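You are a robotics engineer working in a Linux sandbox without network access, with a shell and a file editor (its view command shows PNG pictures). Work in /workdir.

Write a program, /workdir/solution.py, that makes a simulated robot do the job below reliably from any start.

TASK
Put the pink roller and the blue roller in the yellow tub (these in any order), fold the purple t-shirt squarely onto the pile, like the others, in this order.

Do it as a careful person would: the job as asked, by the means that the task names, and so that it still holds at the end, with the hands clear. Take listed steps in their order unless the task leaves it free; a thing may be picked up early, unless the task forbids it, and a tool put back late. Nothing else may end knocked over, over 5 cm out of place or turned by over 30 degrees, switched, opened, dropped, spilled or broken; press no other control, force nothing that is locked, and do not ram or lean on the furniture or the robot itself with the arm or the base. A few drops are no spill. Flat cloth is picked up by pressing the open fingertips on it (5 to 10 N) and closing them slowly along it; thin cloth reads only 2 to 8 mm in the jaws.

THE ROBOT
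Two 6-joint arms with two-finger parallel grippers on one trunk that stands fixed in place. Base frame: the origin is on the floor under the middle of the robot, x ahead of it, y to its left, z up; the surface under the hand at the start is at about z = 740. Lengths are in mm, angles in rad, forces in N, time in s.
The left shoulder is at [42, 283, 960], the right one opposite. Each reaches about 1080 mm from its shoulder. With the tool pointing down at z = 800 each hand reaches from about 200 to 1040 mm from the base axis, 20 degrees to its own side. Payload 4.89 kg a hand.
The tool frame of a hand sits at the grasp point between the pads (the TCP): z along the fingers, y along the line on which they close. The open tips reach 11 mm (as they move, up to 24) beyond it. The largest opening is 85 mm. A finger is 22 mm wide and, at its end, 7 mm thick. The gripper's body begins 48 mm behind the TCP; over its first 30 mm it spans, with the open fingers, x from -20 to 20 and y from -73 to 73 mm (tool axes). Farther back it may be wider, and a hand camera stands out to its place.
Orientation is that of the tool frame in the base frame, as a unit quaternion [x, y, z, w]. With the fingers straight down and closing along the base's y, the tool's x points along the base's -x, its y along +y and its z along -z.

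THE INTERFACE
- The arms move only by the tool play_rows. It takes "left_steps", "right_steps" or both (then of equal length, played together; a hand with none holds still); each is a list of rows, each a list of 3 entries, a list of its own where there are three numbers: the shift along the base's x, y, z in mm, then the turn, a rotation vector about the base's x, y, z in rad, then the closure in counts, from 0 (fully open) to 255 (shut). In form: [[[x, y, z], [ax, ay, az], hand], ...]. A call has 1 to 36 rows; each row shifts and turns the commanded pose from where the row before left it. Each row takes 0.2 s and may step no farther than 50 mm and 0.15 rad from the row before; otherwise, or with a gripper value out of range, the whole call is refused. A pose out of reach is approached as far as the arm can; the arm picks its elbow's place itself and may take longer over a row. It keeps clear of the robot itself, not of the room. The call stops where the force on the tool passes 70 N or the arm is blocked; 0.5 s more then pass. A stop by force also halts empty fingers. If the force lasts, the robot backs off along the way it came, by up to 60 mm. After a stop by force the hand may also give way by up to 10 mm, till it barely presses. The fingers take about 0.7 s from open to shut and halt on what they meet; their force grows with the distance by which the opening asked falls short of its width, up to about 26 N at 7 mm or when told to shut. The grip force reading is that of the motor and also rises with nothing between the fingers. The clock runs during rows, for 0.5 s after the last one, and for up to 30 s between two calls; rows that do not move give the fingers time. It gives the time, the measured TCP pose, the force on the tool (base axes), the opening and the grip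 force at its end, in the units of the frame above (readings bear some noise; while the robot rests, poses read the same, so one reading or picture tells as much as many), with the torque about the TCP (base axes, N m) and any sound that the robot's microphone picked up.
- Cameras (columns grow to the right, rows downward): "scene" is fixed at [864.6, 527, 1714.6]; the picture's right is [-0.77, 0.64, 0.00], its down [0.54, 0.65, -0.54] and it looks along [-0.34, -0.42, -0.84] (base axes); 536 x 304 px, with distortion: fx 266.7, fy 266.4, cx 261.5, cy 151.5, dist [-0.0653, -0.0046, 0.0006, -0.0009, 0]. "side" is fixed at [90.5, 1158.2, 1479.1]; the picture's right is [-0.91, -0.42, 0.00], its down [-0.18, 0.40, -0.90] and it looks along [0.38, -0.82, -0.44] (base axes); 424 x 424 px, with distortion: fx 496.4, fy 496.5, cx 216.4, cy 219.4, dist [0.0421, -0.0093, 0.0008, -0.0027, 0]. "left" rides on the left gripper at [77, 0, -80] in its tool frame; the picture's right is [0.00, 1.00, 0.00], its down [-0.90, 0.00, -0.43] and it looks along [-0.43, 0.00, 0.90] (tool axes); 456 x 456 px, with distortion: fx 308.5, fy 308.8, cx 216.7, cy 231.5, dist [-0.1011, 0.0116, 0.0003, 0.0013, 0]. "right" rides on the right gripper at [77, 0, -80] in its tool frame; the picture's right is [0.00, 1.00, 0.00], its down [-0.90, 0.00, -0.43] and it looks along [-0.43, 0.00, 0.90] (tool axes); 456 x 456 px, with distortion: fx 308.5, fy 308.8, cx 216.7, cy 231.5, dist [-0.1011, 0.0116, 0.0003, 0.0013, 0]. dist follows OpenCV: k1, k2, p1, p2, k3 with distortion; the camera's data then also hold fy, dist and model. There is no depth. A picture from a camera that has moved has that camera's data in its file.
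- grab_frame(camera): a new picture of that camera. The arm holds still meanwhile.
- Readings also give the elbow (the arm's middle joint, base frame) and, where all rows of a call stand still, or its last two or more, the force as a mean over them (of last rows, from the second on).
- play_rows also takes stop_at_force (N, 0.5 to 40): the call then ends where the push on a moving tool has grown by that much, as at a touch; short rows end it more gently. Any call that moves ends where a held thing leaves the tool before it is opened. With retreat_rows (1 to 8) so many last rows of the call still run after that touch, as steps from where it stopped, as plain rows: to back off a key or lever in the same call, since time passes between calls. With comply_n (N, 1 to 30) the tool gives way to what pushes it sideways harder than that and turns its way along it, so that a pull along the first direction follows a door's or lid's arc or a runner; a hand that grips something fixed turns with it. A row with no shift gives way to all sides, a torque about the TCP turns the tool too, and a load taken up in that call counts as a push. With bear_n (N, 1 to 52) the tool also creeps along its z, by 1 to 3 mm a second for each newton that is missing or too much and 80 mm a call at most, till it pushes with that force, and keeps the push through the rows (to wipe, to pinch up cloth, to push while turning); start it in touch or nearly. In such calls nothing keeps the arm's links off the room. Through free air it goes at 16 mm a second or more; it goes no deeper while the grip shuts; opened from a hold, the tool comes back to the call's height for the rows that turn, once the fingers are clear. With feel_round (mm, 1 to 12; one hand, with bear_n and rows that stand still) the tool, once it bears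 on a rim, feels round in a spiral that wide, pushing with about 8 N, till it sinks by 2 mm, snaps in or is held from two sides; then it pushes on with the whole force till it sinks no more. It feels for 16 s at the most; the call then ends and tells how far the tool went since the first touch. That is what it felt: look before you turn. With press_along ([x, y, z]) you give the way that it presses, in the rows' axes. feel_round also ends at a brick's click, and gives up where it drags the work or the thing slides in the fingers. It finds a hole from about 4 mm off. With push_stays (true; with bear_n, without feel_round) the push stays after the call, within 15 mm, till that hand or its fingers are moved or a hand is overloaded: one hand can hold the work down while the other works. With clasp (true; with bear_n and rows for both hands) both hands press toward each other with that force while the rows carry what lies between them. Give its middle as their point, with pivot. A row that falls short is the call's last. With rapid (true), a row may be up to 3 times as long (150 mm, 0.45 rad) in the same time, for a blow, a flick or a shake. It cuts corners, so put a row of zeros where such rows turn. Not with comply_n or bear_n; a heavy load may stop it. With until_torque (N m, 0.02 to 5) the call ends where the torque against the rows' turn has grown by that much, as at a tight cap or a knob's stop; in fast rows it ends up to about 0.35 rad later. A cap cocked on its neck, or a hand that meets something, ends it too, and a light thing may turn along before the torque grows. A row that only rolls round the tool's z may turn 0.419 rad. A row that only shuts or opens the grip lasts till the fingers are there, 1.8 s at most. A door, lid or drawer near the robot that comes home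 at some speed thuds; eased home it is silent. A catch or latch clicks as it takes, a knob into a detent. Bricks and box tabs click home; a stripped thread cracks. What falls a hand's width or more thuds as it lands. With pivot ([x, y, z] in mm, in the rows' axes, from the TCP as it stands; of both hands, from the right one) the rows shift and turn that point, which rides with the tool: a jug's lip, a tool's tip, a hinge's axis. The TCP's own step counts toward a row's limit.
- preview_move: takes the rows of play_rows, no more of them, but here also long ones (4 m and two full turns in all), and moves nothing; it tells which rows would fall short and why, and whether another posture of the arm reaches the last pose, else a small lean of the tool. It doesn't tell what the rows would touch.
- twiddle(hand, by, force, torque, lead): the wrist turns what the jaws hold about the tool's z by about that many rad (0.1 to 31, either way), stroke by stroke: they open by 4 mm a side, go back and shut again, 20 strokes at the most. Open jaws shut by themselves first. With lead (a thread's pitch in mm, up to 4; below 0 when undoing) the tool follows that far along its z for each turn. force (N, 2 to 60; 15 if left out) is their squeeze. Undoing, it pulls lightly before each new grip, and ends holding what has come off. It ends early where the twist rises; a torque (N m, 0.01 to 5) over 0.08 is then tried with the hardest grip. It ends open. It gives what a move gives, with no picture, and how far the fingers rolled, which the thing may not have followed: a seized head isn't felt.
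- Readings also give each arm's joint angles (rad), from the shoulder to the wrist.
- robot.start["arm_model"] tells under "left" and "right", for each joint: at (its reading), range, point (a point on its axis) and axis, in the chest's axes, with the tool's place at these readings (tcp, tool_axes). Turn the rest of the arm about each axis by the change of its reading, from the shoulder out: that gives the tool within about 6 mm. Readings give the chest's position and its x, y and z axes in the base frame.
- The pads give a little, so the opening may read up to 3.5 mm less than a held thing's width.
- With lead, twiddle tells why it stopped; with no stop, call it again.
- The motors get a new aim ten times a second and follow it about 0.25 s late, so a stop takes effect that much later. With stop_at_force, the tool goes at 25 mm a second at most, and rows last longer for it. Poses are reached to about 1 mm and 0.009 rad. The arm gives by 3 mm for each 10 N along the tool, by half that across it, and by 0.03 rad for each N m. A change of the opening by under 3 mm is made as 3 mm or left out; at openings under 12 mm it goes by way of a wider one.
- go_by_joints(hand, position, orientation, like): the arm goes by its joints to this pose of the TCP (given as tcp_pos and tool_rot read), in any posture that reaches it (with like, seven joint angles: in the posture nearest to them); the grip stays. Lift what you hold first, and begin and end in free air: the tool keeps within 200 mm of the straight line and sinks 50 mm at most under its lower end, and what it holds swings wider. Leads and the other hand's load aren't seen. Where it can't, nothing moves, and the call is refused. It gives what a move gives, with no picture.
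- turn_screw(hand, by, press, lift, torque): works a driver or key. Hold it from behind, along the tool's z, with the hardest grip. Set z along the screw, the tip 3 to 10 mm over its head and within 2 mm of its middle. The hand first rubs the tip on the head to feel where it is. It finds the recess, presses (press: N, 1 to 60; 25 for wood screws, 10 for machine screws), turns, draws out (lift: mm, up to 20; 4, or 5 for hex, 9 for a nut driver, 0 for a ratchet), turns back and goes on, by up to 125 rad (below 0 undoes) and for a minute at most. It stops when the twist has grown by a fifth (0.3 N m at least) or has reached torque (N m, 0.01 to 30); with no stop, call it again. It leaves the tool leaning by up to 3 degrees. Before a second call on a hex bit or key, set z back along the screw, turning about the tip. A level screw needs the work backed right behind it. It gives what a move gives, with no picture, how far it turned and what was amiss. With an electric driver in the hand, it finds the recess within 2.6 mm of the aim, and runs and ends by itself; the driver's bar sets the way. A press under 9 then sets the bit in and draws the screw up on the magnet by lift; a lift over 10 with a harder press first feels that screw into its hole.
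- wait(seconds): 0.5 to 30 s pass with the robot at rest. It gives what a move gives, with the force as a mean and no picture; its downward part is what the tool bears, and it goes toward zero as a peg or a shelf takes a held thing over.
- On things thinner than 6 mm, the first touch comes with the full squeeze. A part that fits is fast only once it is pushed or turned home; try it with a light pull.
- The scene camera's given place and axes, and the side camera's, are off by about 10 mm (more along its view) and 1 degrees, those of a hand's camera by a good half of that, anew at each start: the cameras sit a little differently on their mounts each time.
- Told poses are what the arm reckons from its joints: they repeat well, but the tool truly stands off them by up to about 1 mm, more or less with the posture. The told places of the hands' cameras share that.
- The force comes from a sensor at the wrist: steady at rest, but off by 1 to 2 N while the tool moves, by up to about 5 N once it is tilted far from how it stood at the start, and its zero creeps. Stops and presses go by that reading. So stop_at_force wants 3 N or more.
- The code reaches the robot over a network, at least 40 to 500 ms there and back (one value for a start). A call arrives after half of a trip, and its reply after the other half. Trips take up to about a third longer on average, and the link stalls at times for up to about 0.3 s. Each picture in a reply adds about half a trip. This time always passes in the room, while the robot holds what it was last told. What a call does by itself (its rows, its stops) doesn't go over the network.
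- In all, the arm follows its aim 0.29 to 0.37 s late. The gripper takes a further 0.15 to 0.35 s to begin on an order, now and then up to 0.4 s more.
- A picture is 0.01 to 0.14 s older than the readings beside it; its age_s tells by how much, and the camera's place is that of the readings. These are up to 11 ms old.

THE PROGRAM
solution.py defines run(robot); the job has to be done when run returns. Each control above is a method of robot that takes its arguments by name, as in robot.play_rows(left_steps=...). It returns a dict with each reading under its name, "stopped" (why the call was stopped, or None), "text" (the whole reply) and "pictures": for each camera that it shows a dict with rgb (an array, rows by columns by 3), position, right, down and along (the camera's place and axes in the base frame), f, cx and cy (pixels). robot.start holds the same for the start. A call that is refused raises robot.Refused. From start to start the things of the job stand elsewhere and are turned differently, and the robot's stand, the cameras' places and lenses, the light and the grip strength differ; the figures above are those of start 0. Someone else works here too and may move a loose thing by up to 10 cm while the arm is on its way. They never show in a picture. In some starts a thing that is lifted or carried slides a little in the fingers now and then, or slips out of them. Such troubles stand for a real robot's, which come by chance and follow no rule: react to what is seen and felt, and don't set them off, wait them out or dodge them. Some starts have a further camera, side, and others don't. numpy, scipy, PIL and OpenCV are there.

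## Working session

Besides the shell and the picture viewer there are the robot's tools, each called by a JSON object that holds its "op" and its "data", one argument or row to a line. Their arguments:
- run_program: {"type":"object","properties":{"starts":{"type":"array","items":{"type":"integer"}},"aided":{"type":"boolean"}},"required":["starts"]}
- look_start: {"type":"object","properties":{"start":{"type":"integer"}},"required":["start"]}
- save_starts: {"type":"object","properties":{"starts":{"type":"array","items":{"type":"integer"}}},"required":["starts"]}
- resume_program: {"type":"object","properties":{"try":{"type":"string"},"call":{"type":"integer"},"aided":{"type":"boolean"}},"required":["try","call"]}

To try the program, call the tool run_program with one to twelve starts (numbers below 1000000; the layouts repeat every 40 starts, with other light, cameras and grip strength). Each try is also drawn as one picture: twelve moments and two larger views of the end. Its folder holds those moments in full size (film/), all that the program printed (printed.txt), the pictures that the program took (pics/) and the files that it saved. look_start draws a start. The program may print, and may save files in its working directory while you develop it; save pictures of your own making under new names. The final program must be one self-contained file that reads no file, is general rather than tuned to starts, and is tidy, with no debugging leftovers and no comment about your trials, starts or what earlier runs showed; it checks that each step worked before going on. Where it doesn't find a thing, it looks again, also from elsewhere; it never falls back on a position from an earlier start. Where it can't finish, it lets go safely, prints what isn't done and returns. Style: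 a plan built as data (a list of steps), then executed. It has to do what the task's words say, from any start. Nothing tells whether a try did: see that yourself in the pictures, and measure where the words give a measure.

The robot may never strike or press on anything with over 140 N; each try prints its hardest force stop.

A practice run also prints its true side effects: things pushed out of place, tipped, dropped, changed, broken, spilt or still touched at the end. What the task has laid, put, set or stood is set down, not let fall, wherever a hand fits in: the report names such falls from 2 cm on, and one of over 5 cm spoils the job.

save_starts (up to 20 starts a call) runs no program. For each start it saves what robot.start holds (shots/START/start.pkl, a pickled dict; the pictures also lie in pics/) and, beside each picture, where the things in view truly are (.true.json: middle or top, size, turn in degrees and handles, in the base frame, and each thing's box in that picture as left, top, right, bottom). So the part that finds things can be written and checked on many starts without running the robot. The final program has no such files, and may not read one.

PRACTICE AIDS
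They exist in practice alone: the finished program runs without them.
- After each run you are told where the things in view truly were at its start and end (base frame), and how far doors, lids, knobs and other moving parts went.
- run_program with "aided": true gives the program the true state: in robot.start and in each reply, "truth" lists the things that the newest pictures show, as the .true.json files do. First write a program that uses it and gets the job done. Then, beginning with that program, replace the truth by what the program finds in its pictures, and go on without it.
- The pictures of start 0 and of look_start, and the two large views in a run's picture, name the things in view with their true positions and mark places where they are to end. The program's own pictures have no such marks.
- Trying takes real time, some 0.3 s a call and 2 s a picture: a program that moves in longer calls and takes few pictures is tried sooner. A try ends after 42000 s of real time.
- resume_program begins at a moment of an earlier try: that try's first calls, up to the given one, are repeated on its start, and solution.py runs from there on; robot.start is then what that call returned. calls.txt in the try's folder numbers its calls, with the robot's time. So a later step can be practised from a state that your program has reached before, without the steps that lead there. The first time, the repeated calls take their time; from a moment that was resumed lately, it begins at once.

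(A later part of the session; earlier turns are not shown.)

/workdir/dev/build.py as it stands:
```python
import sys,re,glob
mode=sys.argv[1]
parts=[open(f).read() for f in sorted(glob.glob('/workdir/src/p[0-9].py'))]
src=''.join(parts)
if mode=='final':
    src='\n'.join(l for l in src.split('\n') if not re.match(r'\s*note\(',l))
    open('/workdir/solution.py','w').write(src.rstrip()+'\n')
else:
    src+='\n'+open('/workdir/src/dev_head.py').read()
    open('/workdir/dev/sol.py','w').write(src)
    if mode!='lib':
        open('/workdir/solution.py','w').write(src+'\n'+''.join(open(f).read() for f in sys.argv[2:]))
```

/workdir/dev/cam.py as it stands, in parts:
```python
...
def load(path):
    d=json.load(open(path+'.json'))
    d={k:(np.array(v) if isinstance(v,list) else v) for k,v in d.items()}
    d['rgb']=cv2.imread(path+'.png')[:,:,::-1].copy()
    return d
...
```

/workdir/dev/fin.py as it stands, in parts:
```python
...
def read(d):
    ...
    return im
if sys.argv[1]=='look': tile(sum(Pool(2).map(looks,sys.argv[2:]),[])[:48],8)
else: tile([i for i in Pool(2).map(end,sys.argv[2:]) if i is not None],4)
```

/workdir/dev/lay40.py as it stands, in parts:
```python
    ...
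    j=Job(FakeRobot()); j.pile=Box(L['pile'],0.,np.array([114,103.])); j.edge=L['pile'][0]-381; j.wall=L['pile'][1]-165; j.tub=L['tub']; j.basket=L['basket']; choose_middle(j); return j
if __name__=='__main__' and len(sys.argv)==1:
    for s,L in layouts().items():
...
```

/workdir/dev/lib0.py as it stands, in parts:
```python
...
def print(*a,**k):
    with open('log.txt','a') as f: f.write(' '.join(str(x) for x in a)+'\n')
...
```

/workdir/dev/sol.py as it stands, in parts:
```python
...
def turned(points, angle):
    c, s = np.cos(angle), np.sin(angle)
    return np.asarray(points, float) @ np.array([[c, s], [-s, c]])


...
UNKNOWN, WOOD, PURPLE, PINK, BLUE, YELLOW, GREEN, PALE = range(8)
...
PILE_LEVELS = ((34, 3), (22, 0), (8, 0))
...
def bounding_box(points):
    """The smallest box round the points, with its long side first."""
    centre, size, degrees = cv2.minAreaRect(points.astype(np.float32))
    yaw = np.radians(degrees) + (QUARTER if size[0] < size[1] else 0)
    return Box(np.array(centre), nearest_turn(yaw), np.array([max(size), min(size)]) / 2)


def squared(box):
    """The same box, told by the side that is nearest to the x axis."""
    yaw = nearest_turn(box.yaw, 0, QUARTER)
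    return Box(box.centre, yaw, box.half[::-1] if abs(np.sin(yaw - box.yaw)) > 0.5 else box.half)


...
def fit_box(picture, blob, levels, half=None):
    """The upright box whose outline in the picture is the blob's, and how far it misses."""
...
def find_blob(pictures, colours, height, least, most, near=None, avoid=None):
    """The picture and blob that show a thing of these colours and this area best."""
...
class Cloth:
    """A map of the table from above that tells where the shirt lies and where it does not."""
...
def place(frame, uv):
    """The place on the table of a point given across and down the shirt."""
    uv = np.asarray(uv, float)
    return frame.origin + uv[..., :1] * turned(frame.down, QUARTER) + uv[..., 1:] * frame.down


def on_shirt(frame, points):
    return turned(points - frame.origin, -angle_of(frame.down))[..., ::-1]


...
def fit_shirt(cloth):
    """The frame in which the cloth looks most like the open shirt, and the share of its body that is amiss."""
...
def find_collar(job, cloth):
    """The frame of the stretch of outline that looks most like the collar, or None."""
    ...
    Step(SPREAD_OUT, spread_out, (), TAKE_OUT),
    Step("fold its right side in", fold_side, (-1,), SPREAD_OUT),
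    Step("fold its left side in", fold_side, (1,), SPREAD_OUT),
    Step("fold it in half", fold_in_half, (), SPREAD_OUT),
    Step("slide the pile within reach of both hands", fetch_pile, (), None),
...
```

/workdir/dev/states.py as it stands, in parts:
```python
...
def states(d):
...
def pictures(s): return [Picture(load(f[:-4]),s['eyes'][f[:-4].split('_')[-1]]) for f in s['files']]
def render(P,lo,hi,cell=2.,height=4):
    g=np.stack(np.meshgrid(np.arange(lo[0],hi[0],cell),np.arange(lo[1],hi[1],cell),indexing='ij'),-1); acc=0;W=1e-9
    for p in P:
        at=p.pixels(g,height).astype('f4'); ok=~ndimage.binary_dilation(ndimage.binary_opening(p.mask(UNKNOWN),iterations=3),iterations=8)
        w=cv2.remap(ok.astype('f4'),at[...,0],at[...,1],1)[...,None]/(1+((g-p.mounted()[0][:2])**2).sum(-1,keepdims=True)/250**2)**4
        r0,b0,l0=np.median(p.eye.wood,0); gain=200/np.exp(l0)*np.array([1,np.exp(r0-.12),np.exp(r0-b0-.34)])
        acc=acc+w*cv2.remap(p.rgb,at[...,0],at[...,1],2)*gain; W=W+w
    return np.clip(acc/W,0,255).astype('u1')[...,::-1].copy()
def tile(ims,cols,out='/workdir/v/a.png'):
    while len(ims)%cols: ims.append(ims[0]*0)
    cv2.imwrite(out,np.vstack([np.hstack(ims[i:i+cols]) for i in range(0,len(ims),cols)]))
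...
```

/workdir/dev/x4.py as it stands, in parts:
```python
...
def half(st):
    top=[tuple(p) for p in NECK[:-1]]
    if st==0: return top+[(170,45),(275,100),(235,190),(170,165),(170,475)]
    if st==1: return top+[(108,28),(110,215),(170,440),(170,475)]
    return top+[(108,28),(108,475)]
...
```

View /workdir/v/a.png

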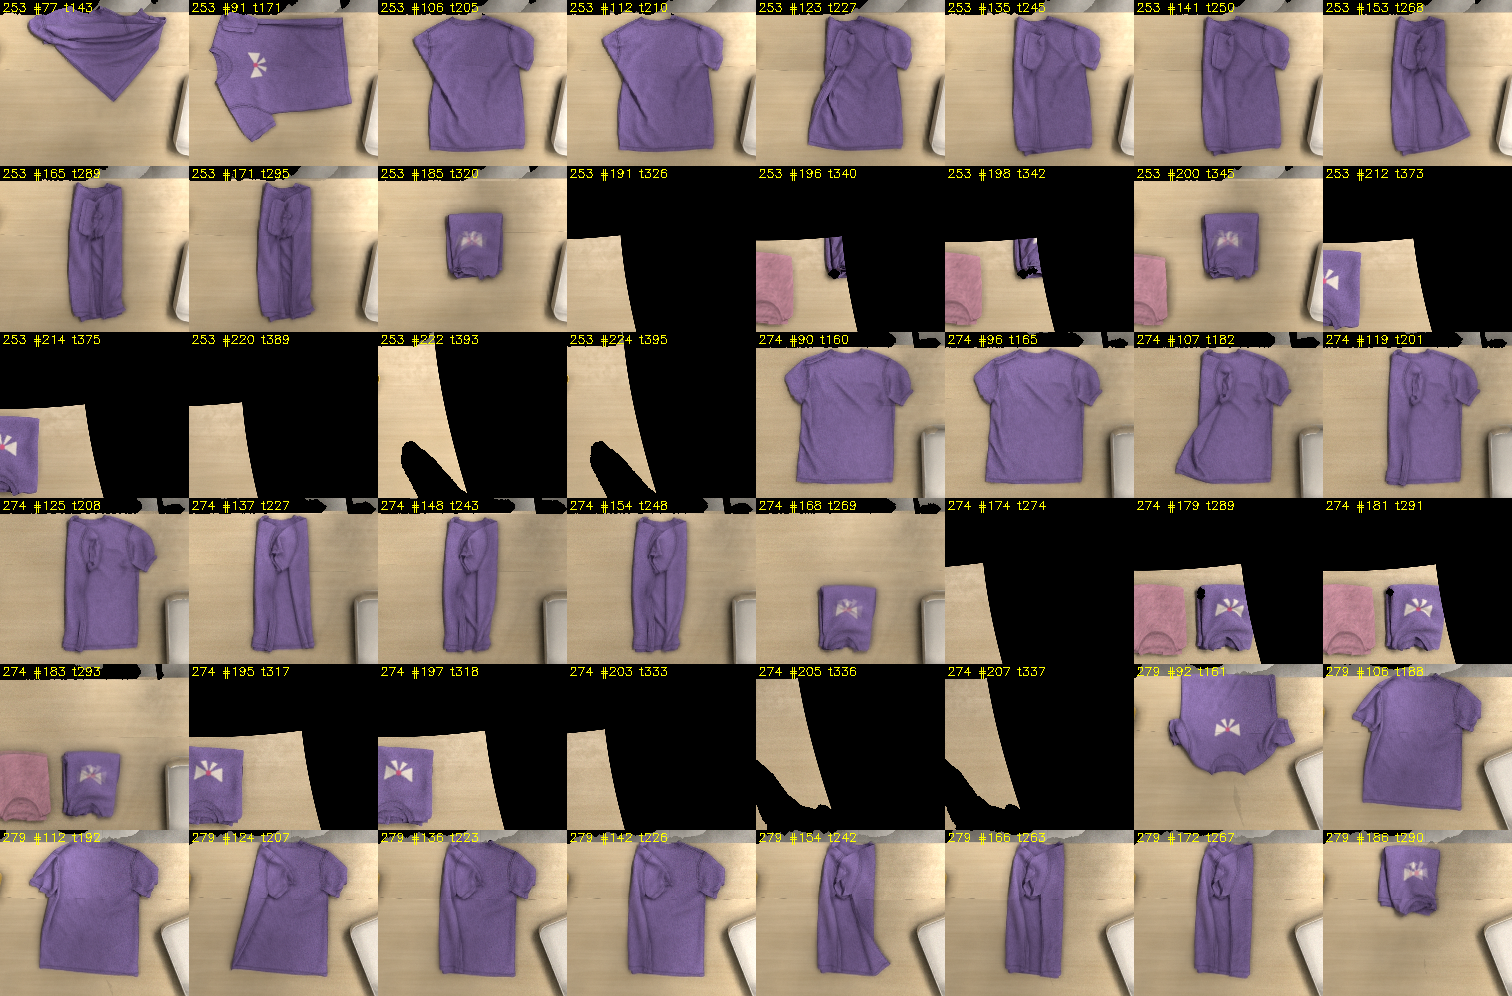

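```bash
cd /workdir && cat dev/off.py && cat dev/t33.py && ls runs | cut -c1-3 | uniq -c | tail -12 && grep -n "STEP\|JOB\|TRUTH purple" runs/027_start2*/log.txt 2>/dev/null | head -40 | cut -c1-260; ls runs | grep ^027
```

```text
import os,sys,glob,json,time; os.environ['NOTE']='1'
os.system('python3 /workdir/dev/build.py lib')
sys.path.insert(0,'/workdir/dev')
from sol import *
import sol
from cam import load
def pics(d,h): return sorted(glob.glob(f'{d}/pics/*{h}.png'))
exec(open('/workdir/dev/states.py').read())
ims=[]
for a in sys.argv[1:]:
    d='runs/'+a; P=[s for s in states(d) if s['kind']=='pile']
    if not P: continue
    s=P[-1]; L=open(d+'/log.txt').read().split('\n'); i=[k for k,l in enumerate(L) if l.startswith(f"#{s['n']} picture")][0]
    tl=[l for l in L[i:i+4] if 'TRUTH purple' in l][0]; C=np.array(eval(re.sub(r'(?<=[\d)]) (?=[-\d(])',',',tl[tl.index('corners')+8:tl.index(' top')])),float)
    pl=[l for l in L[:i+4] if 'TRUTH pile' in l][-1]; w=pl.replace('(',' ').replace(')',' ').split(); pc=np.array(w[2:4],float); py=np.radians(float(w[5]))+QUARTER
    pic=pictures(s); c=Cloth(pic,pc-250,pc+250,53); lo=np.round(pc-150)
    im=render(pic,lo,lo+300,1.,53)
    for p in C: cv2.circle(im,tuple(int(v) for v in (p[:2]-lo)[::-1]),2,(0,255,255),-1)
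    cv2.polylines(im,[(corners(Box(pc,py,np.array([122,107.5])))-lo)[:,::-1].astype('i4')],True,(0,255,0),1)
    q=turned(c.points-pc,-py)
    print(a[-3:],'inside',c.inside(C[:,:2]).round(),'z',C[:,2]-740,'outline x',q[:,0].min().round(),q[:,0].max().round(),'y',q[:,1].min().round(),q[:,1].max().round(), 'truth', turned(C[:,:2]-pc,-py).round().tolist())
    cv2.putText(im,a[-3:],(2,11),0,.4,(0,255,255),1); ims.append(im)
tile(ims,5)
      9 018
      9 019
      6 020
     12 021
      8 022
      6 023
     12 024
     12 025
      3 026
     12 027
     12 028
     12 029
runs/027_start201/log.txt:1:STEP look the table over
runs/027_start201/log.txt:2:JOB 0 {'edge': None, 'wall': None, 'middle': 0.0, 'tub': None, 'pile': None, 'basket': None, 'pile_home': None, 'frame': None, 'length': None, 'setbacks': 0}
runs/027_start201/log.txt:5:   TRUTH purple ((903 331 746) (749 291 746) (788 324 759) (876 422 745)) neck (726 394 745) open 0.22 size [193 161] corners ((687 421 776) (787 256 748) (924 340 756) (855 484 752)) top 822
runs/027_start201/log.txt:7:   TRUTH purple ((903 331 746) (749 291 746) (788 324 759) (876 422 745)) neck (726 394 745) open 0.22 size [193 161] corners ((687 421 776) (787 256 748) (924 340 756) (855 484 752)) top 822
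runs/027_start201/log.txt:10:   TRUTH purple ((903 331 746) (749 291 746) (788 324 759) (876 422 745)) neck (726 394 745) open 0.22 size [193 161] corners ((687 421 776) (787 256 748) (924 340 756) (855 484 752)) top 822
runs/027_start201/log.txt:13:   TRUTH purple ((903 331 746) (749 291 746) (788 324 759) (876 422 745)) neck (726 394 745) open 0.22 size [193 161] corners ((687 421 776) (787 256 748) (924 340 756) (855 484 752)) top 822
runs/027_start201/log.txt:17:   TRUTH purple ((903 331 746) (749 291 746) (788 324 759) (876 422 745)) neck (726 394 745) open 0.22 size [193 161] corners ((687 421 776) (787 256 748) (924 340 756) (855 484 752)) top 822
runs/027_start201/log.txt:19:   TRUTH purple ((903 331 746) (749 291 746) (788 324 759) (876 422 745)) neck (726 394 745) open 0.22 size [193 161] corners ((687 421 776) (787 256 748) (924 340 756) (855 484 752)) top 822
runs/027_start201/log.txt:22:   TRUTH purple ((903 331 746) (749 291 746) (788 324 759) (876 422 745)) neck (726 394 745) open 0.22 size [193 161] corners ((687 421 776) (787 256 748) (924 340 756) (855 484 752)) top 822
runs/027_start201/log.txt:25:   TRUTH purple ((903 331 746) (749 291 746) (788 324 759) (876 422 745)) neck (726 394 745) open 0.22 size [193 161] corners ((687 421 776) (787 256 748) (924 340 756) (855 484 752)) top 822
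runs/027_start201/log.txt:29:   TRUTH purple ((903 331 746) (749 291 746) (788 324 759) (876 422 745)) neck (726 394 745) open 0.22 size [193 161] corners ((687 421 776) (787 256 748) (924 340 756) (855 484 752)) top 822
runs/027_start201/log.txt:32:   TRUTH purple ((903 331 746) (749 291 746) (788 324 759) (876 422 745)) neck (726 394 745) open 0.22 size [193 161] corners ((687 421 776) (787 256 748) (924 340 756) (855 484 752)) top 822
runs/027_start201/log.txt:36:   TRUTH purple ((903 331 746) (749 291 746) (788 324 759) (876 422 745)) neck (726 394 745) open 0.22 size [193 161] corners ((687 421 776) (787 256 748) (924 340 756) (855 484 752)) top 822
runs/027_start201/log.txt:38:   TRUTH purple ((903 331 746) (749 291 746) (788 324 759) (876 422 745)) neck (726 394 745) open 0.22 size [193 161] corners ((687 421 776) (787 256 748) (924 340 756) (855 484 752)) top 822
runs/027_start201/log.txt:43:   TRUTH purple ((903 331 746) (749 291 746) (788 324 759) (876 422 745)) neck (726 394 745) open 0.22 size [193 161] corners ((687 421 776) (787 256 748) (924 340 756) (855 484 752)) top 822
runs/027_start201/log.txt:47:STEP put the pink roller in the tub
runs/027_start201/log.txt:48:JOB 20 {'edge': 446.21423237889144, 'wall': -699.4213262707201, 'middle': 0.0, 'tub': [[551.8699340820312, -429.8343811035156], 1.1541410458264734, [87.59561157226562, 57.15448760986328]], 'pile': [[826.0802029883879, -533.73485860
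runs/027_start201/log.txt:51:   TRUTH purple ((903 331 746) (749 291 746) (788 324 759) (876 422 745)) neck (726 394 745) open 0.22 size [193 161] corners ((687 421 776) (787 256 748) (924 340 756) (855 484 752)) top 822
runs/027_start201/log.txt:56:   TRUTH purple ((903 331 746) (749 291 746) (788 324 759) (876 422 745)) neck (726 394 745) open 0.22 size [193 161] corners ((687 421 776) (787 256 748) (924 340 756) (855 484 752)) top 822
runs/027_start201/log.txt:59:   TRUTH purple ((903 331 746) (749 291 746) (788 324 759) (876 422 745)) neck (726 394 745) open 0.22 size [193 161] corners ((687 421 776) (787 256 748) (924 340 756) (855 484 752)) top 822
runs/027_start201/log.txt:67:   TRUTH purple ((903 331 746) (749 291 746) (788 324 759) (876 422 745)) neck (726 394 745) open 0.22 size [193 161] corners ((687 421 776) (787 256 748) (924 340 756) (855 484 752)) top 822
runs/027_start201/log.txt:75:   TRUTH purple ((903 331 746) (749 291 746) (788 324 759) (876 422 745)) neck (726 394 745) open 0.22 size [193 161] corners ((687 421 776) (787 256 748) (924 340 756) (855 484 752)) top 822
runs/027_start201/log.txt:78:STEP put the blue roller in the tub
runs/027_start201/log.txt:79:JOB 36 {'edge': 446.21423237889144, 'wall': -699.4213262707201, 'middle': 0.0, 'tub': [[549.1633570922692, -436.90914214825165], 1.1553546648675646, [74.36908917579896, 54.77793387669958]], 'pile': [[826.0802029883879, -533.7348586
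runs/027_start201/log.txt:82:   TRUTH purple ((903 331 746) (749 291 746) (788 324 759) (876 422 745)) neck (726 394 745) open 0.22 size [193 161] corners ((687 421 776) (787 256 748) (924 340 756) (855 484 752)) top 822
runs/027_start201/log.txt:87:   TRUTH purple ((903 331 746) (749 291 746) (788 324 759) (876 422 745)) neck (726 394 745) open 0.22 size [193 161] corners ((687 421 776) (787 256 748) (924 340 756) (855 484 752)) top 822
runs/027_start201/log.txt:91:   TRUTH purple ((903 331 746) (749 291 746) (788 324 759) (876 422 745)) neck (726 394 745) open 0.22 size [193 161] corners ((687 421 776) (787 256 748) (924 340 756) (855 484 752)) top 822
runs/027_start201/log.txt:99:   TRUTH purple ((903 331 746) (749 291 746) (788 324 759) (876 422 745)) neck (726 394 745) open 0.22 size [193 161] corners ((687 421 776) (787 256 748) (924 340 756) (855 484 752)) top 822
runs/027_start201/log.txt:107:   TRUTH purple ((903 331 746) (749 291 746) (788 324 759) (876 422 745)) neck (726 394 745) open 0.22 size [193 161] corners ((687 421 776) (787 256 748) (924 340 756) (855 484 752)) top 822
runs/027_start201/log.txt:110:STEP take the t-shirt out
runs/027_start201/log.txt:111:JOB 52 {'edge': 446.21423237889144, 'wall': -699.4213262707201, 'middle': 0.0, 'tub': [[549.435794267305, -436.6408296175887], 1.1555417880129084, [74.34444879195223, 54.75235352443053]], 'pile': [[826.0802029883879, -533.73485860
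runs/027_start201/log.txt:114:   TRUTH purple ((903 331 746) (749 291 746) (788 324 759) (876 422 745)) neck (726 394 745) open 0.22 size [193 161] corners ((687 421 776) (787 256 748) (924 340 756) (855 484 752)) top 822
runs/027_start201/log.txt:124:   TRUTH purple ((738 -31 748) (654 25 741) (622 71 761) (741 -29 741)) neck (587 68 746) open 0.19 size [258 88] corners ((567 173 751) (712 -41 742) (773 22 747) (599 207 761)) top 827
runs/027_start201/log.txt:133:   TRUTH purple ((600 243 904) (584 47 759) (747 -133 744) (595 243 893)) neck (618 65 759) open 0.29 size [388 56] corners ((563 232 865) (701 -131 751) (757 -127 742) (686 227 806)) top 920
runs/027_start201/log.txt:144:STEP spread the t-shirt out
runs/027_start201/log.txt:145:JOB 73 {'edge': 446.21423237889144, 'wall': -699.4213262707201, 'middle': -6.908689770587529, 'tub': [[549.435794267305, -436.6408296175887], 1.1555417880129084, [74.34444879195223, 54.75235352443053]], 'pile': [[826.0802029883879
runs/027_start201/log.txt:148:   TRUTH purple ((499 243 749) (706 38 749) (496 -284 744) (479 197 759)) neck (487 -60 742) open 0.42 size [532 42] corners ((494 255 742) (472 -277 747) (514 -282 746) (531 245 753)) top 780
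runs/027_start201/log.txt:150:   TRUTH purple ((499 243 749) (706 38 749) (496 -284 744) (479 197 759)) neck (487 -60 742) open 0.42 size [532 42] corners ((494 255 742) (472 -277 747) (514 -282 746) (531 245 753)) top 780
runs/027_start201/log.txt:153:   TRUTH purple ((499 243 749) (706 38 749) (496 -284 744) (479 197 759)) neck (487 -60 742) open 0.42 size [532 42] corners ((494 255 742) (472 -277 747) (514 -282 746) (531 245 753)) top 780
runs/027_start201/log.txt:155:   TRUTH purple ((499 243 749) (706 38 749) (496 -284 744) (479 197 759)) neck (487 -60 742) open 0.42 size [532 42] corners ((494 255 742) (472 -277 747) (514 -282 746) (531 245 753)) top 780
027_start201
027_start204
027_start206
027_start207
027_start209
027_start211
027_start212
027_start214
027_start215
027_start216
027_start234
027_start236
```

```bash
cd /workdir && cat > dev/t40.py <<'EOF'
# error budget of the collar's place across the strip (aided runs)
exec(open('/workdir/dev/states.py').read())
sol.note=lambda *a:None
from multiprocessing import Pool
def cl(s): return Cloth(pictures(s),(s['edge']-60,s['middle']-640),(s['edge']+700,s['middle']+560),4)
def edges(F,c,lo,hi):
    uv=on_shirt(F,c.points); u=uv[(uv[:,1]>lo)&(uv[:,1]<hi)]
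    rows=[u[abs(u[:,1]-v)<3,0] for v in range(lo+3,hi,6)]
    return np.mean([r.min() for r in rows if len(r)]),np.mean([r.max() for r in rows if len(r)])
def one(d):
    S=[s for s in states(d) if s['kind']=='look']
    I=[i for i,s in enumerate(S) if s['step'].startswith('fold its right') and S[i-1]['step'].startswith('spread')]
    if not I: return ''
    S=S[I[-1]:]; c=cl(S[0]); F,flaw=fit_shirt(c)
    class J: edge=S[0]['edge']-30
    C=find_collar(J,c)
    o=f"{d[5:8]}/{d[-3:]} fl {flaw:.3f} neck {on_shirt(F,S[0]['neck'][:2])[0]:4.0f} notch {on_shirt(F,C.origin)[0] if C else 99:4.0f} hem {on_shirt(F,S[0]['truth'][:2,:2])[:,0].mean():4.0f} slv %4.0f %4.0f|"%(lambda u:(u[u[:,1]<215,0].min(),u[u[:,1]<215,0].max()))(on_shirt(F,c.points))
    a=next((s for s in S if s['step'].startswith('fold its left')),None); b=[s for s in S if s['step'].startswith('fold it in')]
    if a:
        c=cl(a); n=on_shirt(F,a['neck'][:2])[0]; o+=f" 1st: neck {n:4.0f} edge {edges(F,c,35,95)[0]:4.0f} {edges(F,c,200,260)[0]:4.0f} {edges(F,c,390,450)[0]:4.0f}|"
    if b:
        c=cl(b[0]); n=on_shirt(F,b[0]['neck'][:2])[0]; e=[edges(F,c,*r) for r in((35,95),(200,260),(390,450))]
        uv=on_shirt(F,c.points); hem=[uv[abs(uv[:,0]-u)<4,1].max(initial=0) for u in np.mean(e[2])+np.arange(-84,85,7)]
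        o+=f" strip: neck {n:4.0f} R {e[0][0]:4.0f} {e[1][0]:4.0f} {e[2][0]:4.0f} L {e[0][1]:4.0f} {e[1][1]:4.0f} {e[2][1]:4.0f} off {n-np.mean(e[0]):4.0f} tab {max(hem)-np.percentile(hem,30):3.0f}|"
    if len(b)>1:
        c=cl(b[1]); B=squared(bounding_box(c.points)); o+=f" half {turned(b[1]['neck'][:2]-B.centre,-B.yaw)[1]:4.0f}"
    return o
for o in Pool(2).map(one,sys.argv[1:]): print(o)
EOF
time python3 dev/t40.py runs/024_* runs/025_* runs/026_* runs/027_*
```

```text
multiprocessing.pool.RemoteTraceback: 
"""
Traceback (most recent call last):
  File "/workdir/dev/t40.py", line 11, in one
    S=[s for s in states(d) if s['kind']=='look']
                  ~~~~~~^^^
  File "<string>", line 4, in states
FileNotFoundError: [Errno 2] No such file or directory: 'runs/026_start39/job.pkl'
"""

The above exception was the direct cause of the following exception:

Traceback (most recent call last):
  File "/workdir/dev/t40.py", line 28, in <module>
    for o in Pool(2).map(one,sys.argv[1:]): print(o)
             ~~~~~~~~~~~^^^^^^^^^^^^^^^^^^
FileNotFoundError: [Errno 2] No such file or directory: 'runs/026_start39/job.pkl'

real	0m15.175s
user	0m25.477s
sys	0m1.665s
```

```bash
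cd /workdir && time python3 dev/t40.py runs/024_* runs/025_* runs/027_*
```

```text
024/120 fl 0.017 neck  -10 notch   -1 hem   -3 slv -221  227| 1st: neck  -31 edge -114 -110  -87| strip: neck  -27 R -111 -109  -84 L   94  105  100 off  -18 tab   6| half  -35
024/122 fl 0.028 neck  -11 notch   -8 hem    7 slv -218  212| 1st: neck  -17 edge -104 -107  -99| strip: neck  -16 R -105 -105  -88 L   96  110   95 off  -12 tab  10| half  -19
024/123 fl 0.012 neck   -3 notch    4 hem   -1 slv -217  222| 1st: neck   -9 edge -101 -108 -107| strip: neck   -4 R  -96 -108 -107 L  100  103   96 off   -5 tab   6| half    6
024/125 fl 0.027 neck   -9 notch  -11 hem    3 slv -259  202| 1st: neck  -11 edge -101 -106  -92| strip: neck   -5 R  -95 -102  -78 L   92   99   93 off   -4 tab   4| half    1
024/128 fl 0.016 neck   20 notch   99 hem    4 slv -219  226| 1st: neck   11 edge  -90 -102 -107| strip: neck   11 R  -90  -99  -94 L  100  104  106 off    6 tab   9| half   16
024/129 fl 0.029 neck  -13 notch  -15 hem    2 slv -212  201| 1st: neck  -17 edge -110 -116  -97| strip: neck  -11 R -106 -116  -94 L   90   96  109 off   -3 tab   3| half   -8
024/130 fl 0.020 neck   13 notch   99 hem   -5 slv -245  214| 1st: neck    6 edge  -97 -103  -99| strip: neck    8 R  -95 -102  -91 L  100  103   97 off    6 tab   7| half   11
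024/133 fl 0.013 neck    5 notch   99 hem   -0 slv -195  191| 1st: neck   -8 edge -101 -104  -96| strip: neck   25 R  -70  -83  -81 L  117  109   98 off    1 tab  10| half   11
024/138 fl 0.049 neck   -3 notch   -8 hem    9 slv -238  176| 1st: neck  -13 edge -105 -101  -85| strip: neck   19 R  -76  -83  -72 L  108  104  109 off    3 tab   4| half  -10
024/139 fl 0.025 neck   -4 notch   -8 hem   -2 slv -235  217| 1st: neck  -16 edge -104 -107  -99| strip: neck   -4 R  -94 -103  -91 L  102  101  101 off   -8 tab  11| half   -4
024/142 fl 0.016 neck   -6 notch   -8 hem   -2 slv -228  214| 1st: neck  -15 edge -108 -101 -100| strip: neck   -3 R -104 -122 -121 L  100  100   92 off   -1 tab   9| half    9
024/145 fl 0.026 neck   -5 notch   -2 hem   -2 slv -227  247| 1st: neck  -16 edge -104 -108  -88| strip: neck  -16 R -100  -99  -68 L   98  114   94 off  -15 tab  14| half  -20
025/151 fl 0.036 neck  -12 notch  -12 hem   -4 slv -204  220| 1st: neck  -22 edge -103 -102  -89| strip: neck  -20 R -101 -100  -79 L   80   93   83 off   -9 tab  10| half    8
025/152 fl 0.044 neck  -15 notch  -10 hem   -3 slv -228  226| 1st: neck  -24 edge  -89  -97  -87| strip: neck  -11 R  -77  -91  -86 L   91   98   97 off  -18 tab   9| half   -2
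025/153 fl 0.029 neck  -12 notch   -8 hem   -7 slv -220  189| 1st: neck  -16 edge  -92 -101  -94| strip: neck   -4 R  -82  -99  -90 L   89   84   88 off   -7 tab   9| half  -13
025/154 fl 0.023 neck   -1 notch   -6 hem   -1 slv -217  218| 1st: neck  -10 edge  -97  -96  -88|
025/155 fl 0.034 neck  -28 notch  -38 hem   -2 slv -231  243| 1st: neck  -31 edge -109 -116  -98| strip: neck  -18 R  -98 -113 -100 L   73   78   99 off   -5 tab   4| half   -2
025/156 fl 0.027 neck  -12 notch  -18 hem   -5 slv -212  237|
025/159 fl 0.058 neck  -10 notch   -9 hem    3 slv -184  174| 1st: neck  -15 edge  -95  -98  -89| strip: neck   -4 R  -86  -94  -85 L   82   93   99 off   -3 tab   8| half    5
025/160 fl 0.029 neck   -1 notch   -7 hem   11 slv -186  232| 1st: neck  -13 edge  -97 -101 -109| strip: neck    4 R  -86  -96 -113 L   97   90   89 off   -2 tab  11| half  -15
025/162 fl 0.014 neck   -5 notch   99 hem    3 slv -227  217| 1st: neck   -7 edge  -92  -94  -89| strip: neck    1 R  -87  -95  -84 L   98  101  100 off   -5 tab   5| half   18
025/169 fl 0.023 neck   -2 notch   99 hem   -5 slv -224  211|
025/178 fl 0.063 neck  -21 notch   99 hem    5 slv -214  178| 1st: neck  -29 edge -118 -114  -88| strip: neck  -25 R -113 -112  -83 L   61   77   92 off    1 tab  14| half   -9
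025/185 fl 0.015 neck   -7 notch   -6 hem    5 slv -204  239| 1st: neck  -13 edge  -95 -100  -90| strip: neck   -7 R  -92  -99  -91 L   74   87  109 off    2 tab  12| half   29
027/201 fl 0.036 neck    3 notch   99 hem   -1 slv -235  235| 1st: neck   -3 edge  -87  -96  -97| strip: neck   -0 R  -85  -93  -86 L  101  100   69 off   -8 tab  10| half   -5
027/204 fl 0.030 neck    2 notch   99 hem    6 slv -223  226| 1st: neck   -8 edge  -98  -99  -92| strip: neck   -7 R  -97  -99  -89 L   91   92   96 off   -5 tab   8| half  -12
027/206 fl 0.021 neck   10 notch   99 hem    8 slv -210  206| 1st: neck    7 edge  -95 -102  -96| strip: neck   16 R  -88 -102  -91 L   95   87   97 off   13 tab   7| half   25
027/207 fl 0.019 neck   -8 notch  -17 hem    1 slv -222  227| 1st: neck  -10 edge -107 -113  -98| strip: neck   -1 R  -99 -111 -100 L   79   78   61 off    9 tab  10| half    7
027/209 fl 0.030 neck   -4 notch   99 hem   -4 slv -229  221| 1st: neck  -18 edge -108 -101  -80| strip: neck  -10 R -101  -98  -77 L   79   83  101 off    2 tab  13| half   -3
027/211 fl 0.027 neck   14 notch   99 hem    5 slv -232  210| 1st: neck   -4 edge  -97  -96  -75| strip: neck   -0 R  -95  -96  -73 L   88   93  108 off    3 tab  11| half    8
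027/212 fl 0.016 neck    8 notch   10 hem   -6 slv -212  210|
027/214 fl 0.015 neck    8 notch   13 hem    5 slv -215  225| 1st: neck    0 edge  -88  -97  -95| strip: neck    9 R  -82  -94  -83 L  107  104   86 off   -3 tab  10| half   -8
027/215 fl 0.016 neck    3 notch   99 hem    8 slv -236  209| 1st: neck   -4 edge  -95 -101  -93| strip: neck    5 R  -88  -99  -90 L   91   89   94 off    3 tab   6| half    7
027/216 fl 0.015 neck   18 notch   99 hem   -8 slv -255  183| 1st: neck   10 edge  -97 -105 -100| strip: neck   21 R  -85  -99 -101 L   75   80   87 off   26 tab   6| half   20
027/234 fl 0.022 neck  -13 notch   99 hem    9 slv -219  213| 1st: neck  -19 edge -107 -111  -95| strip: neck  -16 R -106 -112  -92 L   77   81   95 off   -2 tab   6| half    3
027/236 fl 0.030 neck   -2 notch   -1 hem    4 slv -246  255| 1st: neck   -6 edge  -85  -94 -102| strip: neck    7 R  -76  -92 -102 L  101   94   94 off   -5 tab   7| half  -12
real	0m15.709s
user	0m27.887s
sys	0m1.745s
```

```bash
cd /workdir && cat > dev/t41.py <<'EOF'
# the fold stages of final-build runs, large, with the frame drawn in
src=open('/workdir/dev/fin.py').read(); exec(src[:src.index('if sys.argv[1]')])
def cl(s): return Cloth(pictures(s),(s['edge']-60,s['middle']-640),(s['edge']+700,s['middle']+560),4)
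def stages(d):
    S=[s for s in read(d) if s['kind']=='look']; C=[cl(s) for s in S]
    flat=max(i for i,c in enumerate(C) if c.area>145000 and fit_shirt(c)[1]<0.08)
    return S[flat:],C[flat:]
def one(d):
    S,C=stages(d); F,flaw=fit_shirt(C[0]); out=[]
    keep=[0]+[i for i in range(1,len(C)) if abs(C[i].area-C[i-1].area)>1500 and C[i].area>70000]
    for i in keep[:5]:
        s=S[i]; lo=np.round(F.origin-[50,270]); im=render(pictures(s),lo,lo+[560,540],1.8)
        for u in(-93,0,93): cv2.line(im,*[tuple(int(v) for v in((place(F,(u,v))-lo)/1.8)[::-1]) for v in(-20,490)],(0,255,0),1)
        cv2.putText(im,f"{d[-3:]} t{s['t']:.0f} {flaw:.3f}",(2,305),0,.4,(0,0,0),1); out.append(im[:311,:300])
    return out+[out[0]*0]*(5-len(out))
if __name__=='__main__': tile(sum(Pool(2).map(one,sys.argv[1:]),[]),5)
EOF
python3 dev/t41.py runs/029_start253 runs/029_start274 runs/029_start245 runs/029_start259
```

```text
(no output)
```

View /workdir/v/a.png

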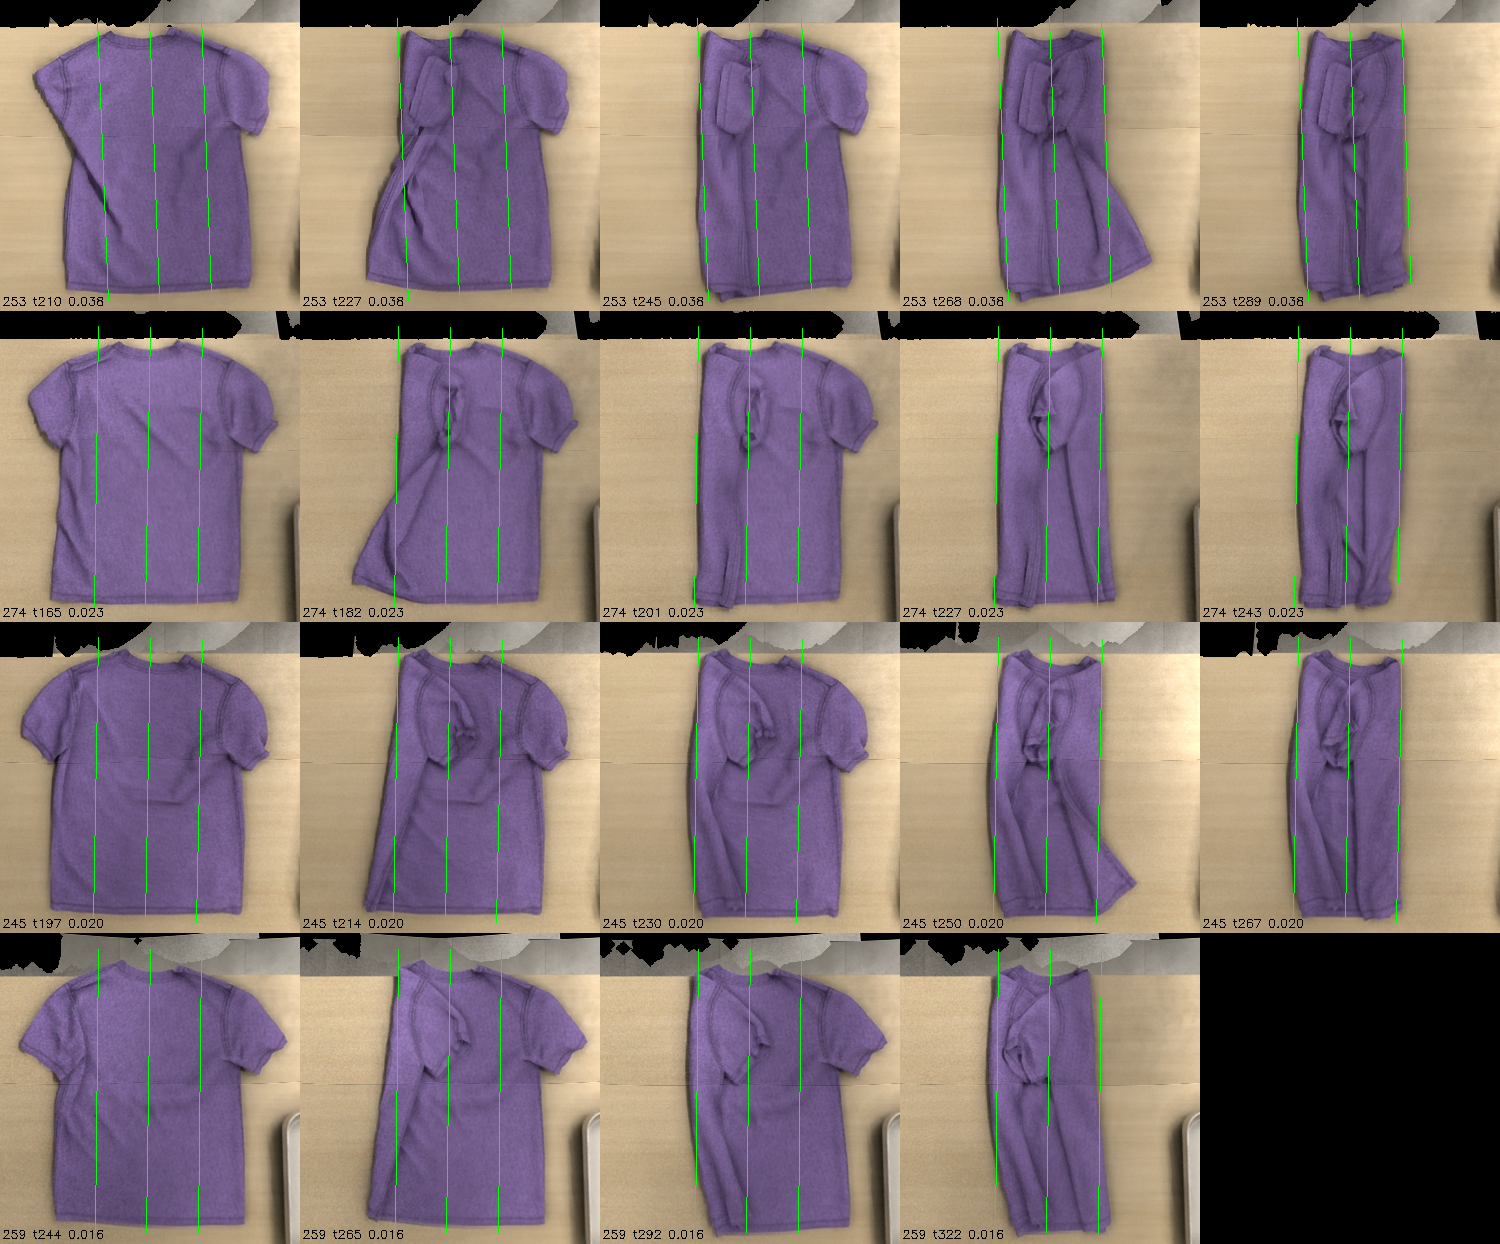

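```bash
cd /workdir && cat > dev/t42.py <<'EOF'
import sys,re,numpy as np
def parse(l):
    neck=np.array(l[l.index('neck')+6:l.index(') open')].split(),float)
    C=np.array(eval(re.sub(r'(?<=[\d)]) (?=[-\d(])',',',l[l.index('corners')+8:l.index(' top')])),float)
    c=C[:,:2].mean(0); o=C[np.argsort(C[:,0])]; a=o[2:,:2].mean(0)-o[:2,:2].mean(0); a/=np.linalg.norm(a)
    return (neck[:2]-c)@[-a[1],a[0]],(neck[:2]-c)@a,l[l.index('size'):l.index('corners')],l.split()[-1]
R=[]
for d in sys.argv[1:]:
    L=open(d+'/log.txt').read().split('\n')
    def before(step):
        I=[i for i,l in enumerate(L) if l.startswith('STEP '+step)]
        return parse([l for l in L[:I[-1]] if 'TRUTH purple' in l][-1]) if I else None
    a,b=before('slide the pile within'),before('check the rollers')
    if a and b: print(d[5:],'half %4.0f %4.0f %s'%a[:3],' end %4.0f %4.0f %s top %s'%b); R.append((a[0],b[0]))
R=np.array(R); print(R.mean(0),R.std(0),np.corrcoef(R.T)[0,1])
EOF
python3 dev/t42.py runs/024_* runs/025_* runs/027_*
```

```text
Traceback (most recent call last):
  File "/workdir/dev/t42.py", line 13, in <module>
    a,b=before('slide the pile within'),before('check the rollers')
        ~~~~~~^^^^^^^^^^^^^^^^^^^^^^^^^
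  File "/workdir/dev/t42.py", line 12, in before
    return parse([l for l in L[:I[-1]] if 'TRUTH purple' in l][-1]) if I else None
           ~~~~~^^^^^^^^^^^^^^^^^^^^^^^^^^^^^^^^^^^^^^^^^^^^^^^^^^^
  File "/workdir/dev/t42.py", line 4, in parse
    C=np.array(eval(re.sub(r'(?<=[\d)]) (?=[-\d(])',',',l[l.index('corners')+8:l.index(' top')])),float)
                                                          ~~~~~~~^^^^^^^^^^^
ValueError: substring not found
```

```bash
cd /workdir && python3 dev/t42.py runs/025_* runs/027_*; grep "TRUTH purple" runs/024_start120/log.txt | tail -1; grep "TRUTH pile" runs/027_start201/log.txt | tail -1; ls shots | head -3; python3 - <<'EOF'
import json,glob
for f in glob.glob('/workdir/shots/*/pics/*scene.true.json')[:1]:
    for t in json.load(open(f)) if isinstance(json.load(open(f)),list) else json.load(open(f)).get('things',[]):
        if 'shirt' in json.dumps(t): print(t)
EOF
```

```text
025_start151 half   -1   82 size [214 182]   end   16   79 size [219 190]  top 825
025_start152 half   -7  100 size [190 217]   end    4  103 size [189 215]  top 820
025_start153 half   -9  106 size [185 190]   end   -0  103 size [209 185]  top 818
025_start155 half  -14  103 size [200 229]   end    1   95 size [226 173]  top 819
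025_start159 half    0  112 size [215 197]   end   23   85 size [221 216]  top 822
025_start160 half  -16   72 size [205 195]   end  -21  103 size [186 219]  top 821
025_start162 half   15   98 size [204 199]   end    0  114 size [214 223]  top 820
025_start178 half  -11  101 size [196 225]   end    8   94 size [226 173]  top 818
025_start185 half   26  105 size [211 212]   end   13  111 size [190 218]  top 821
027_start201 half   -4   96 size [219 169]   end  -19   92 size [200 241]  top 819
027_start204 half  -12   88 size [189 225]   end  -15   88 size [189 231]  top 822
027_start206 half   25   91 size [197 213]   end   20   87 size [226 170]  top 819
027_start207 half   -1  105 size [191 213]   end   14   98 size [225 172]  top 818
027_start209 half   -8   75 size [180 223]   end   15   72 size [177 233]  top 819
027_start211 half   10   81 size [197 216]   end    9   71 size [237 178]  top 820
027_start214 half    2   81 size [204 217]   end   15   77 size [209 223]  top 820
027_start215 half    8   95 size [194 217]   end    2   91 size [195 244]  top 820
027_start216 half   16  105 size [219 176]   end   -8  126 size [211 220]  top 815
027_start234 half   -5   94 size [196 219]   end    4   93 size [222 190]  top 820
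027_start236 half  -14  115 size [220 200]   end  -16  105 size [189 237]  top 828
[0.01393317 3.3175095 ] [12.46365914 12.8684322 ] 0.41859885062369695
   TRUTH purple ((889 -296 790) (905 -421 779) (763 -334 786) (789 -287 786)) neck (873 -349 793) open 0.32
   TRUTH pile (827 -528 771) -90
0
1
10
{'name': 'purple pyjama t-shirt', 'centre': [688.0, 423.0, 770.0], 'corners': [[568.0, 451.0, 776.0], [681.0, 295.0, 748.0], [810.0, 389.0, 756.0], [730.0, 528.0, 752.0]], 'top_z': 822.0, 'own_corners': [[790.0, 379.0, 746.0], [641.0, 326.0, 746.0], [676.0, 362.0, 759.0], [757.0, 467.0, 745.0]], 'lies_open': 0.22, 'neck': [609.0, 428.0, 745.0], 'box': [143, 217, 212, 292]}
{'name': 'folded pink t-shirt', 'centre': [678.0, -481.0, 771.0], 'size': [215.0, 244.0, 21.0], 'yaw': -89.0, 'tilt': 0, 'foot_top_z': [761.0, 781.0], 'box': [242, 60, 299, 93]}
{'name': 'folded green t-shirt', 'centre': [686.0, -476.0, 750.0], 'size': [215.0, 244.0, 21.0], 'yaw': -91.0, 'tilt': 0, 'foot_top_z': [738.0, 762.0], 'box': [240, 70, 296, 98]}
```

```bash
cd /workdir && cat > dev/t43.py <<'EOF'
# how far things stick out of the package on the pile
src=open('/workdir/dev/fin.py').read(); exec(src[:src.index('if sys.argv[1]')])
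def one(d):
    S=read(d); last=max([i for i,s in enumerate(S) if s['kind']=='look'],default=None)
    if last is None: return ''
    before=[s for s in S[:last] if s['kind']=='right' and s['pos'][2]>1000][-1]; after=[s for s in S[last+1:] if s['kind']=='right']
    p=pictures(before)[0]; p,b=find_blob([p],[PINK,GREEN],30,25000,90000)
    if p is None or not after: return ''
    pile=squared(fit_box(p,b,PILE_LEVELS)[0]); pc=pile.centre+[2,2]
    on=[s for s in after if np.linalg.norm(s['pos']-before['pos'])<6] or after[:1]
    c=Cloth(pictures(on[-1]),pc-250,pc+250,53); box=squared(bounding_box(c.points)); q=turned(c.points-box.centre,-box.yaw); o=d[5:8]+'/'+d[-3:]
    for name,ax,sg in(('near',0,-1),('far',0,1),('right',1,-1),('left',1,1)):
        e=np.array([(sg*q[abs(q[:,1-ax]-u)<2,ax]).max() for u in np.arange(-box.half[1-ax]+25,box.half[1-ax]-24,3)])
        o+=f" {name} {box.half[ax]-np.percentile(e,50):3.0f} {box.half[ax]-np.percentile(e,70):3.0f} |"
    return o
for o in Pool(2).map(one,sys.argv[1:]): print(o)
EOF
python3 dev/t43.py runs/028_* runs/029_*
```

```text
028/217 near   2   1 | far   3   2 | right   6   5 | left   8   5 |
028/220 near   2   1 | far  10   6 | right   4   2 | left   7   4 |
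028/221 near   1   1 | far  11   4 | right  12   5 | left  10   5 |
028/223 near   3   2 | far   5   2 | right  11   4 | left   2   1 |
028/224 near   7   3 | far   3   2 | right   1   1 | left  16   9 |
028/226 near   2   1 | far   9   6 | right   2   1 | left   4   3 |

028/228 near   2   1 | far  11   6 | right   8   5 | left   7   2 |
028/229 near   4   2 | far   7   7 | right   3   2 | left  16  12 |
028/230 near   5   3 | far   7   5 | right   2   2 | left   9   7 |
028/237 near   2   1 | far   7   5 | right   2   2 | left   6   2 |
028/238 near   1   0 | far   6   4 | right   6   2 | left   4   2 |
029/240 near   2   2 | far  16  14 | right   2   2 | left   2   2 |
029/242 near   1   1 | far   8   7 | right   3   2 | left   3   2 |
029/245 near   2   2 | far  10   6 | right   5   4 | left   5   1 |
029/253 near   1   1 | far   9   8 | right   8   4 | left   3   2 |
029/257 near  -0  -0 | far  14  12 | right   6   4 | left  10   8 |
029/259 near   8   5 | far   4   2 | right   4   3 | left   5   4 |
029/262 near   2   0 | far  22  18 | right   2  -0 | left   2  -0 |
029/267 near   4   2 | far   6   4 | right   3   2 | left   9   6 |
029/271 near   2   2 | far  10   8 | right   8   4 | left   4   2 |
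029/274 near   2   1 | far   6   4 | right   5   4 | left   6   3 |
029/279 near   2   2 | far   8   6 | right   6   3 | left   8   5 |
029/307 near   1   1 | far  12  10 | right   5   3 | left  11   5 |
```

```bash
cd /workdir && cat > dev/t44.py <<'EOF'
# the hem end through the fold stages of final-build runs
src=open('/workdir/dev/t41.py').read(); exec(src[:src.index('def one')])
def one(d):
    S,C=stages(d); F,flaw=fit_shirt(C[0]); out=[]; L=float(np.percentile(on_shirt(F,C[0].points)[:,1],99.3))+3
    keep=[0]+[i for i in range(1,len(C)) if abs(C[i].area-C[i-1].area)>1500 and C[i].area>70000]
    for i in keep[1:5]:
        s=S[i]; lo=np.round(place(F,(0,L))-[170,200]); im=render(pictures(s),lo,lo+[220,400],1.3)
        cv2.line(im,*[tuple(int(v) for v in((place(F,(u,L))-lo)/1.3)[::-1]) for u in(-190,190)],(0,255,0),1)
        cv2.putText(im,f"{d[-3:]} t{s['t']:.0f}",(2,12),0,.4,(0,0,0),1); out.append(im[:169,:307])
    out+=[out[0]*0]*(4-len(out))
    i=next(i for i,c in enumerate(C) if c.area<60000); B=squared(bounding_box(C[i].points)); lo=np.round(B.centre-[60,200])
    return out+[render(pictures(S[i]),lo,lo+[220,400],1.3,12)[:169,:307]]
if __name__=='__main__': tile(sum(Pool(2).map(one,sys.argv[1:]),[]),5)
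EOF
python3 dev/t44.py runs/029_start{262,240,257,307,271,242,274}
```

```text
(no output)
```

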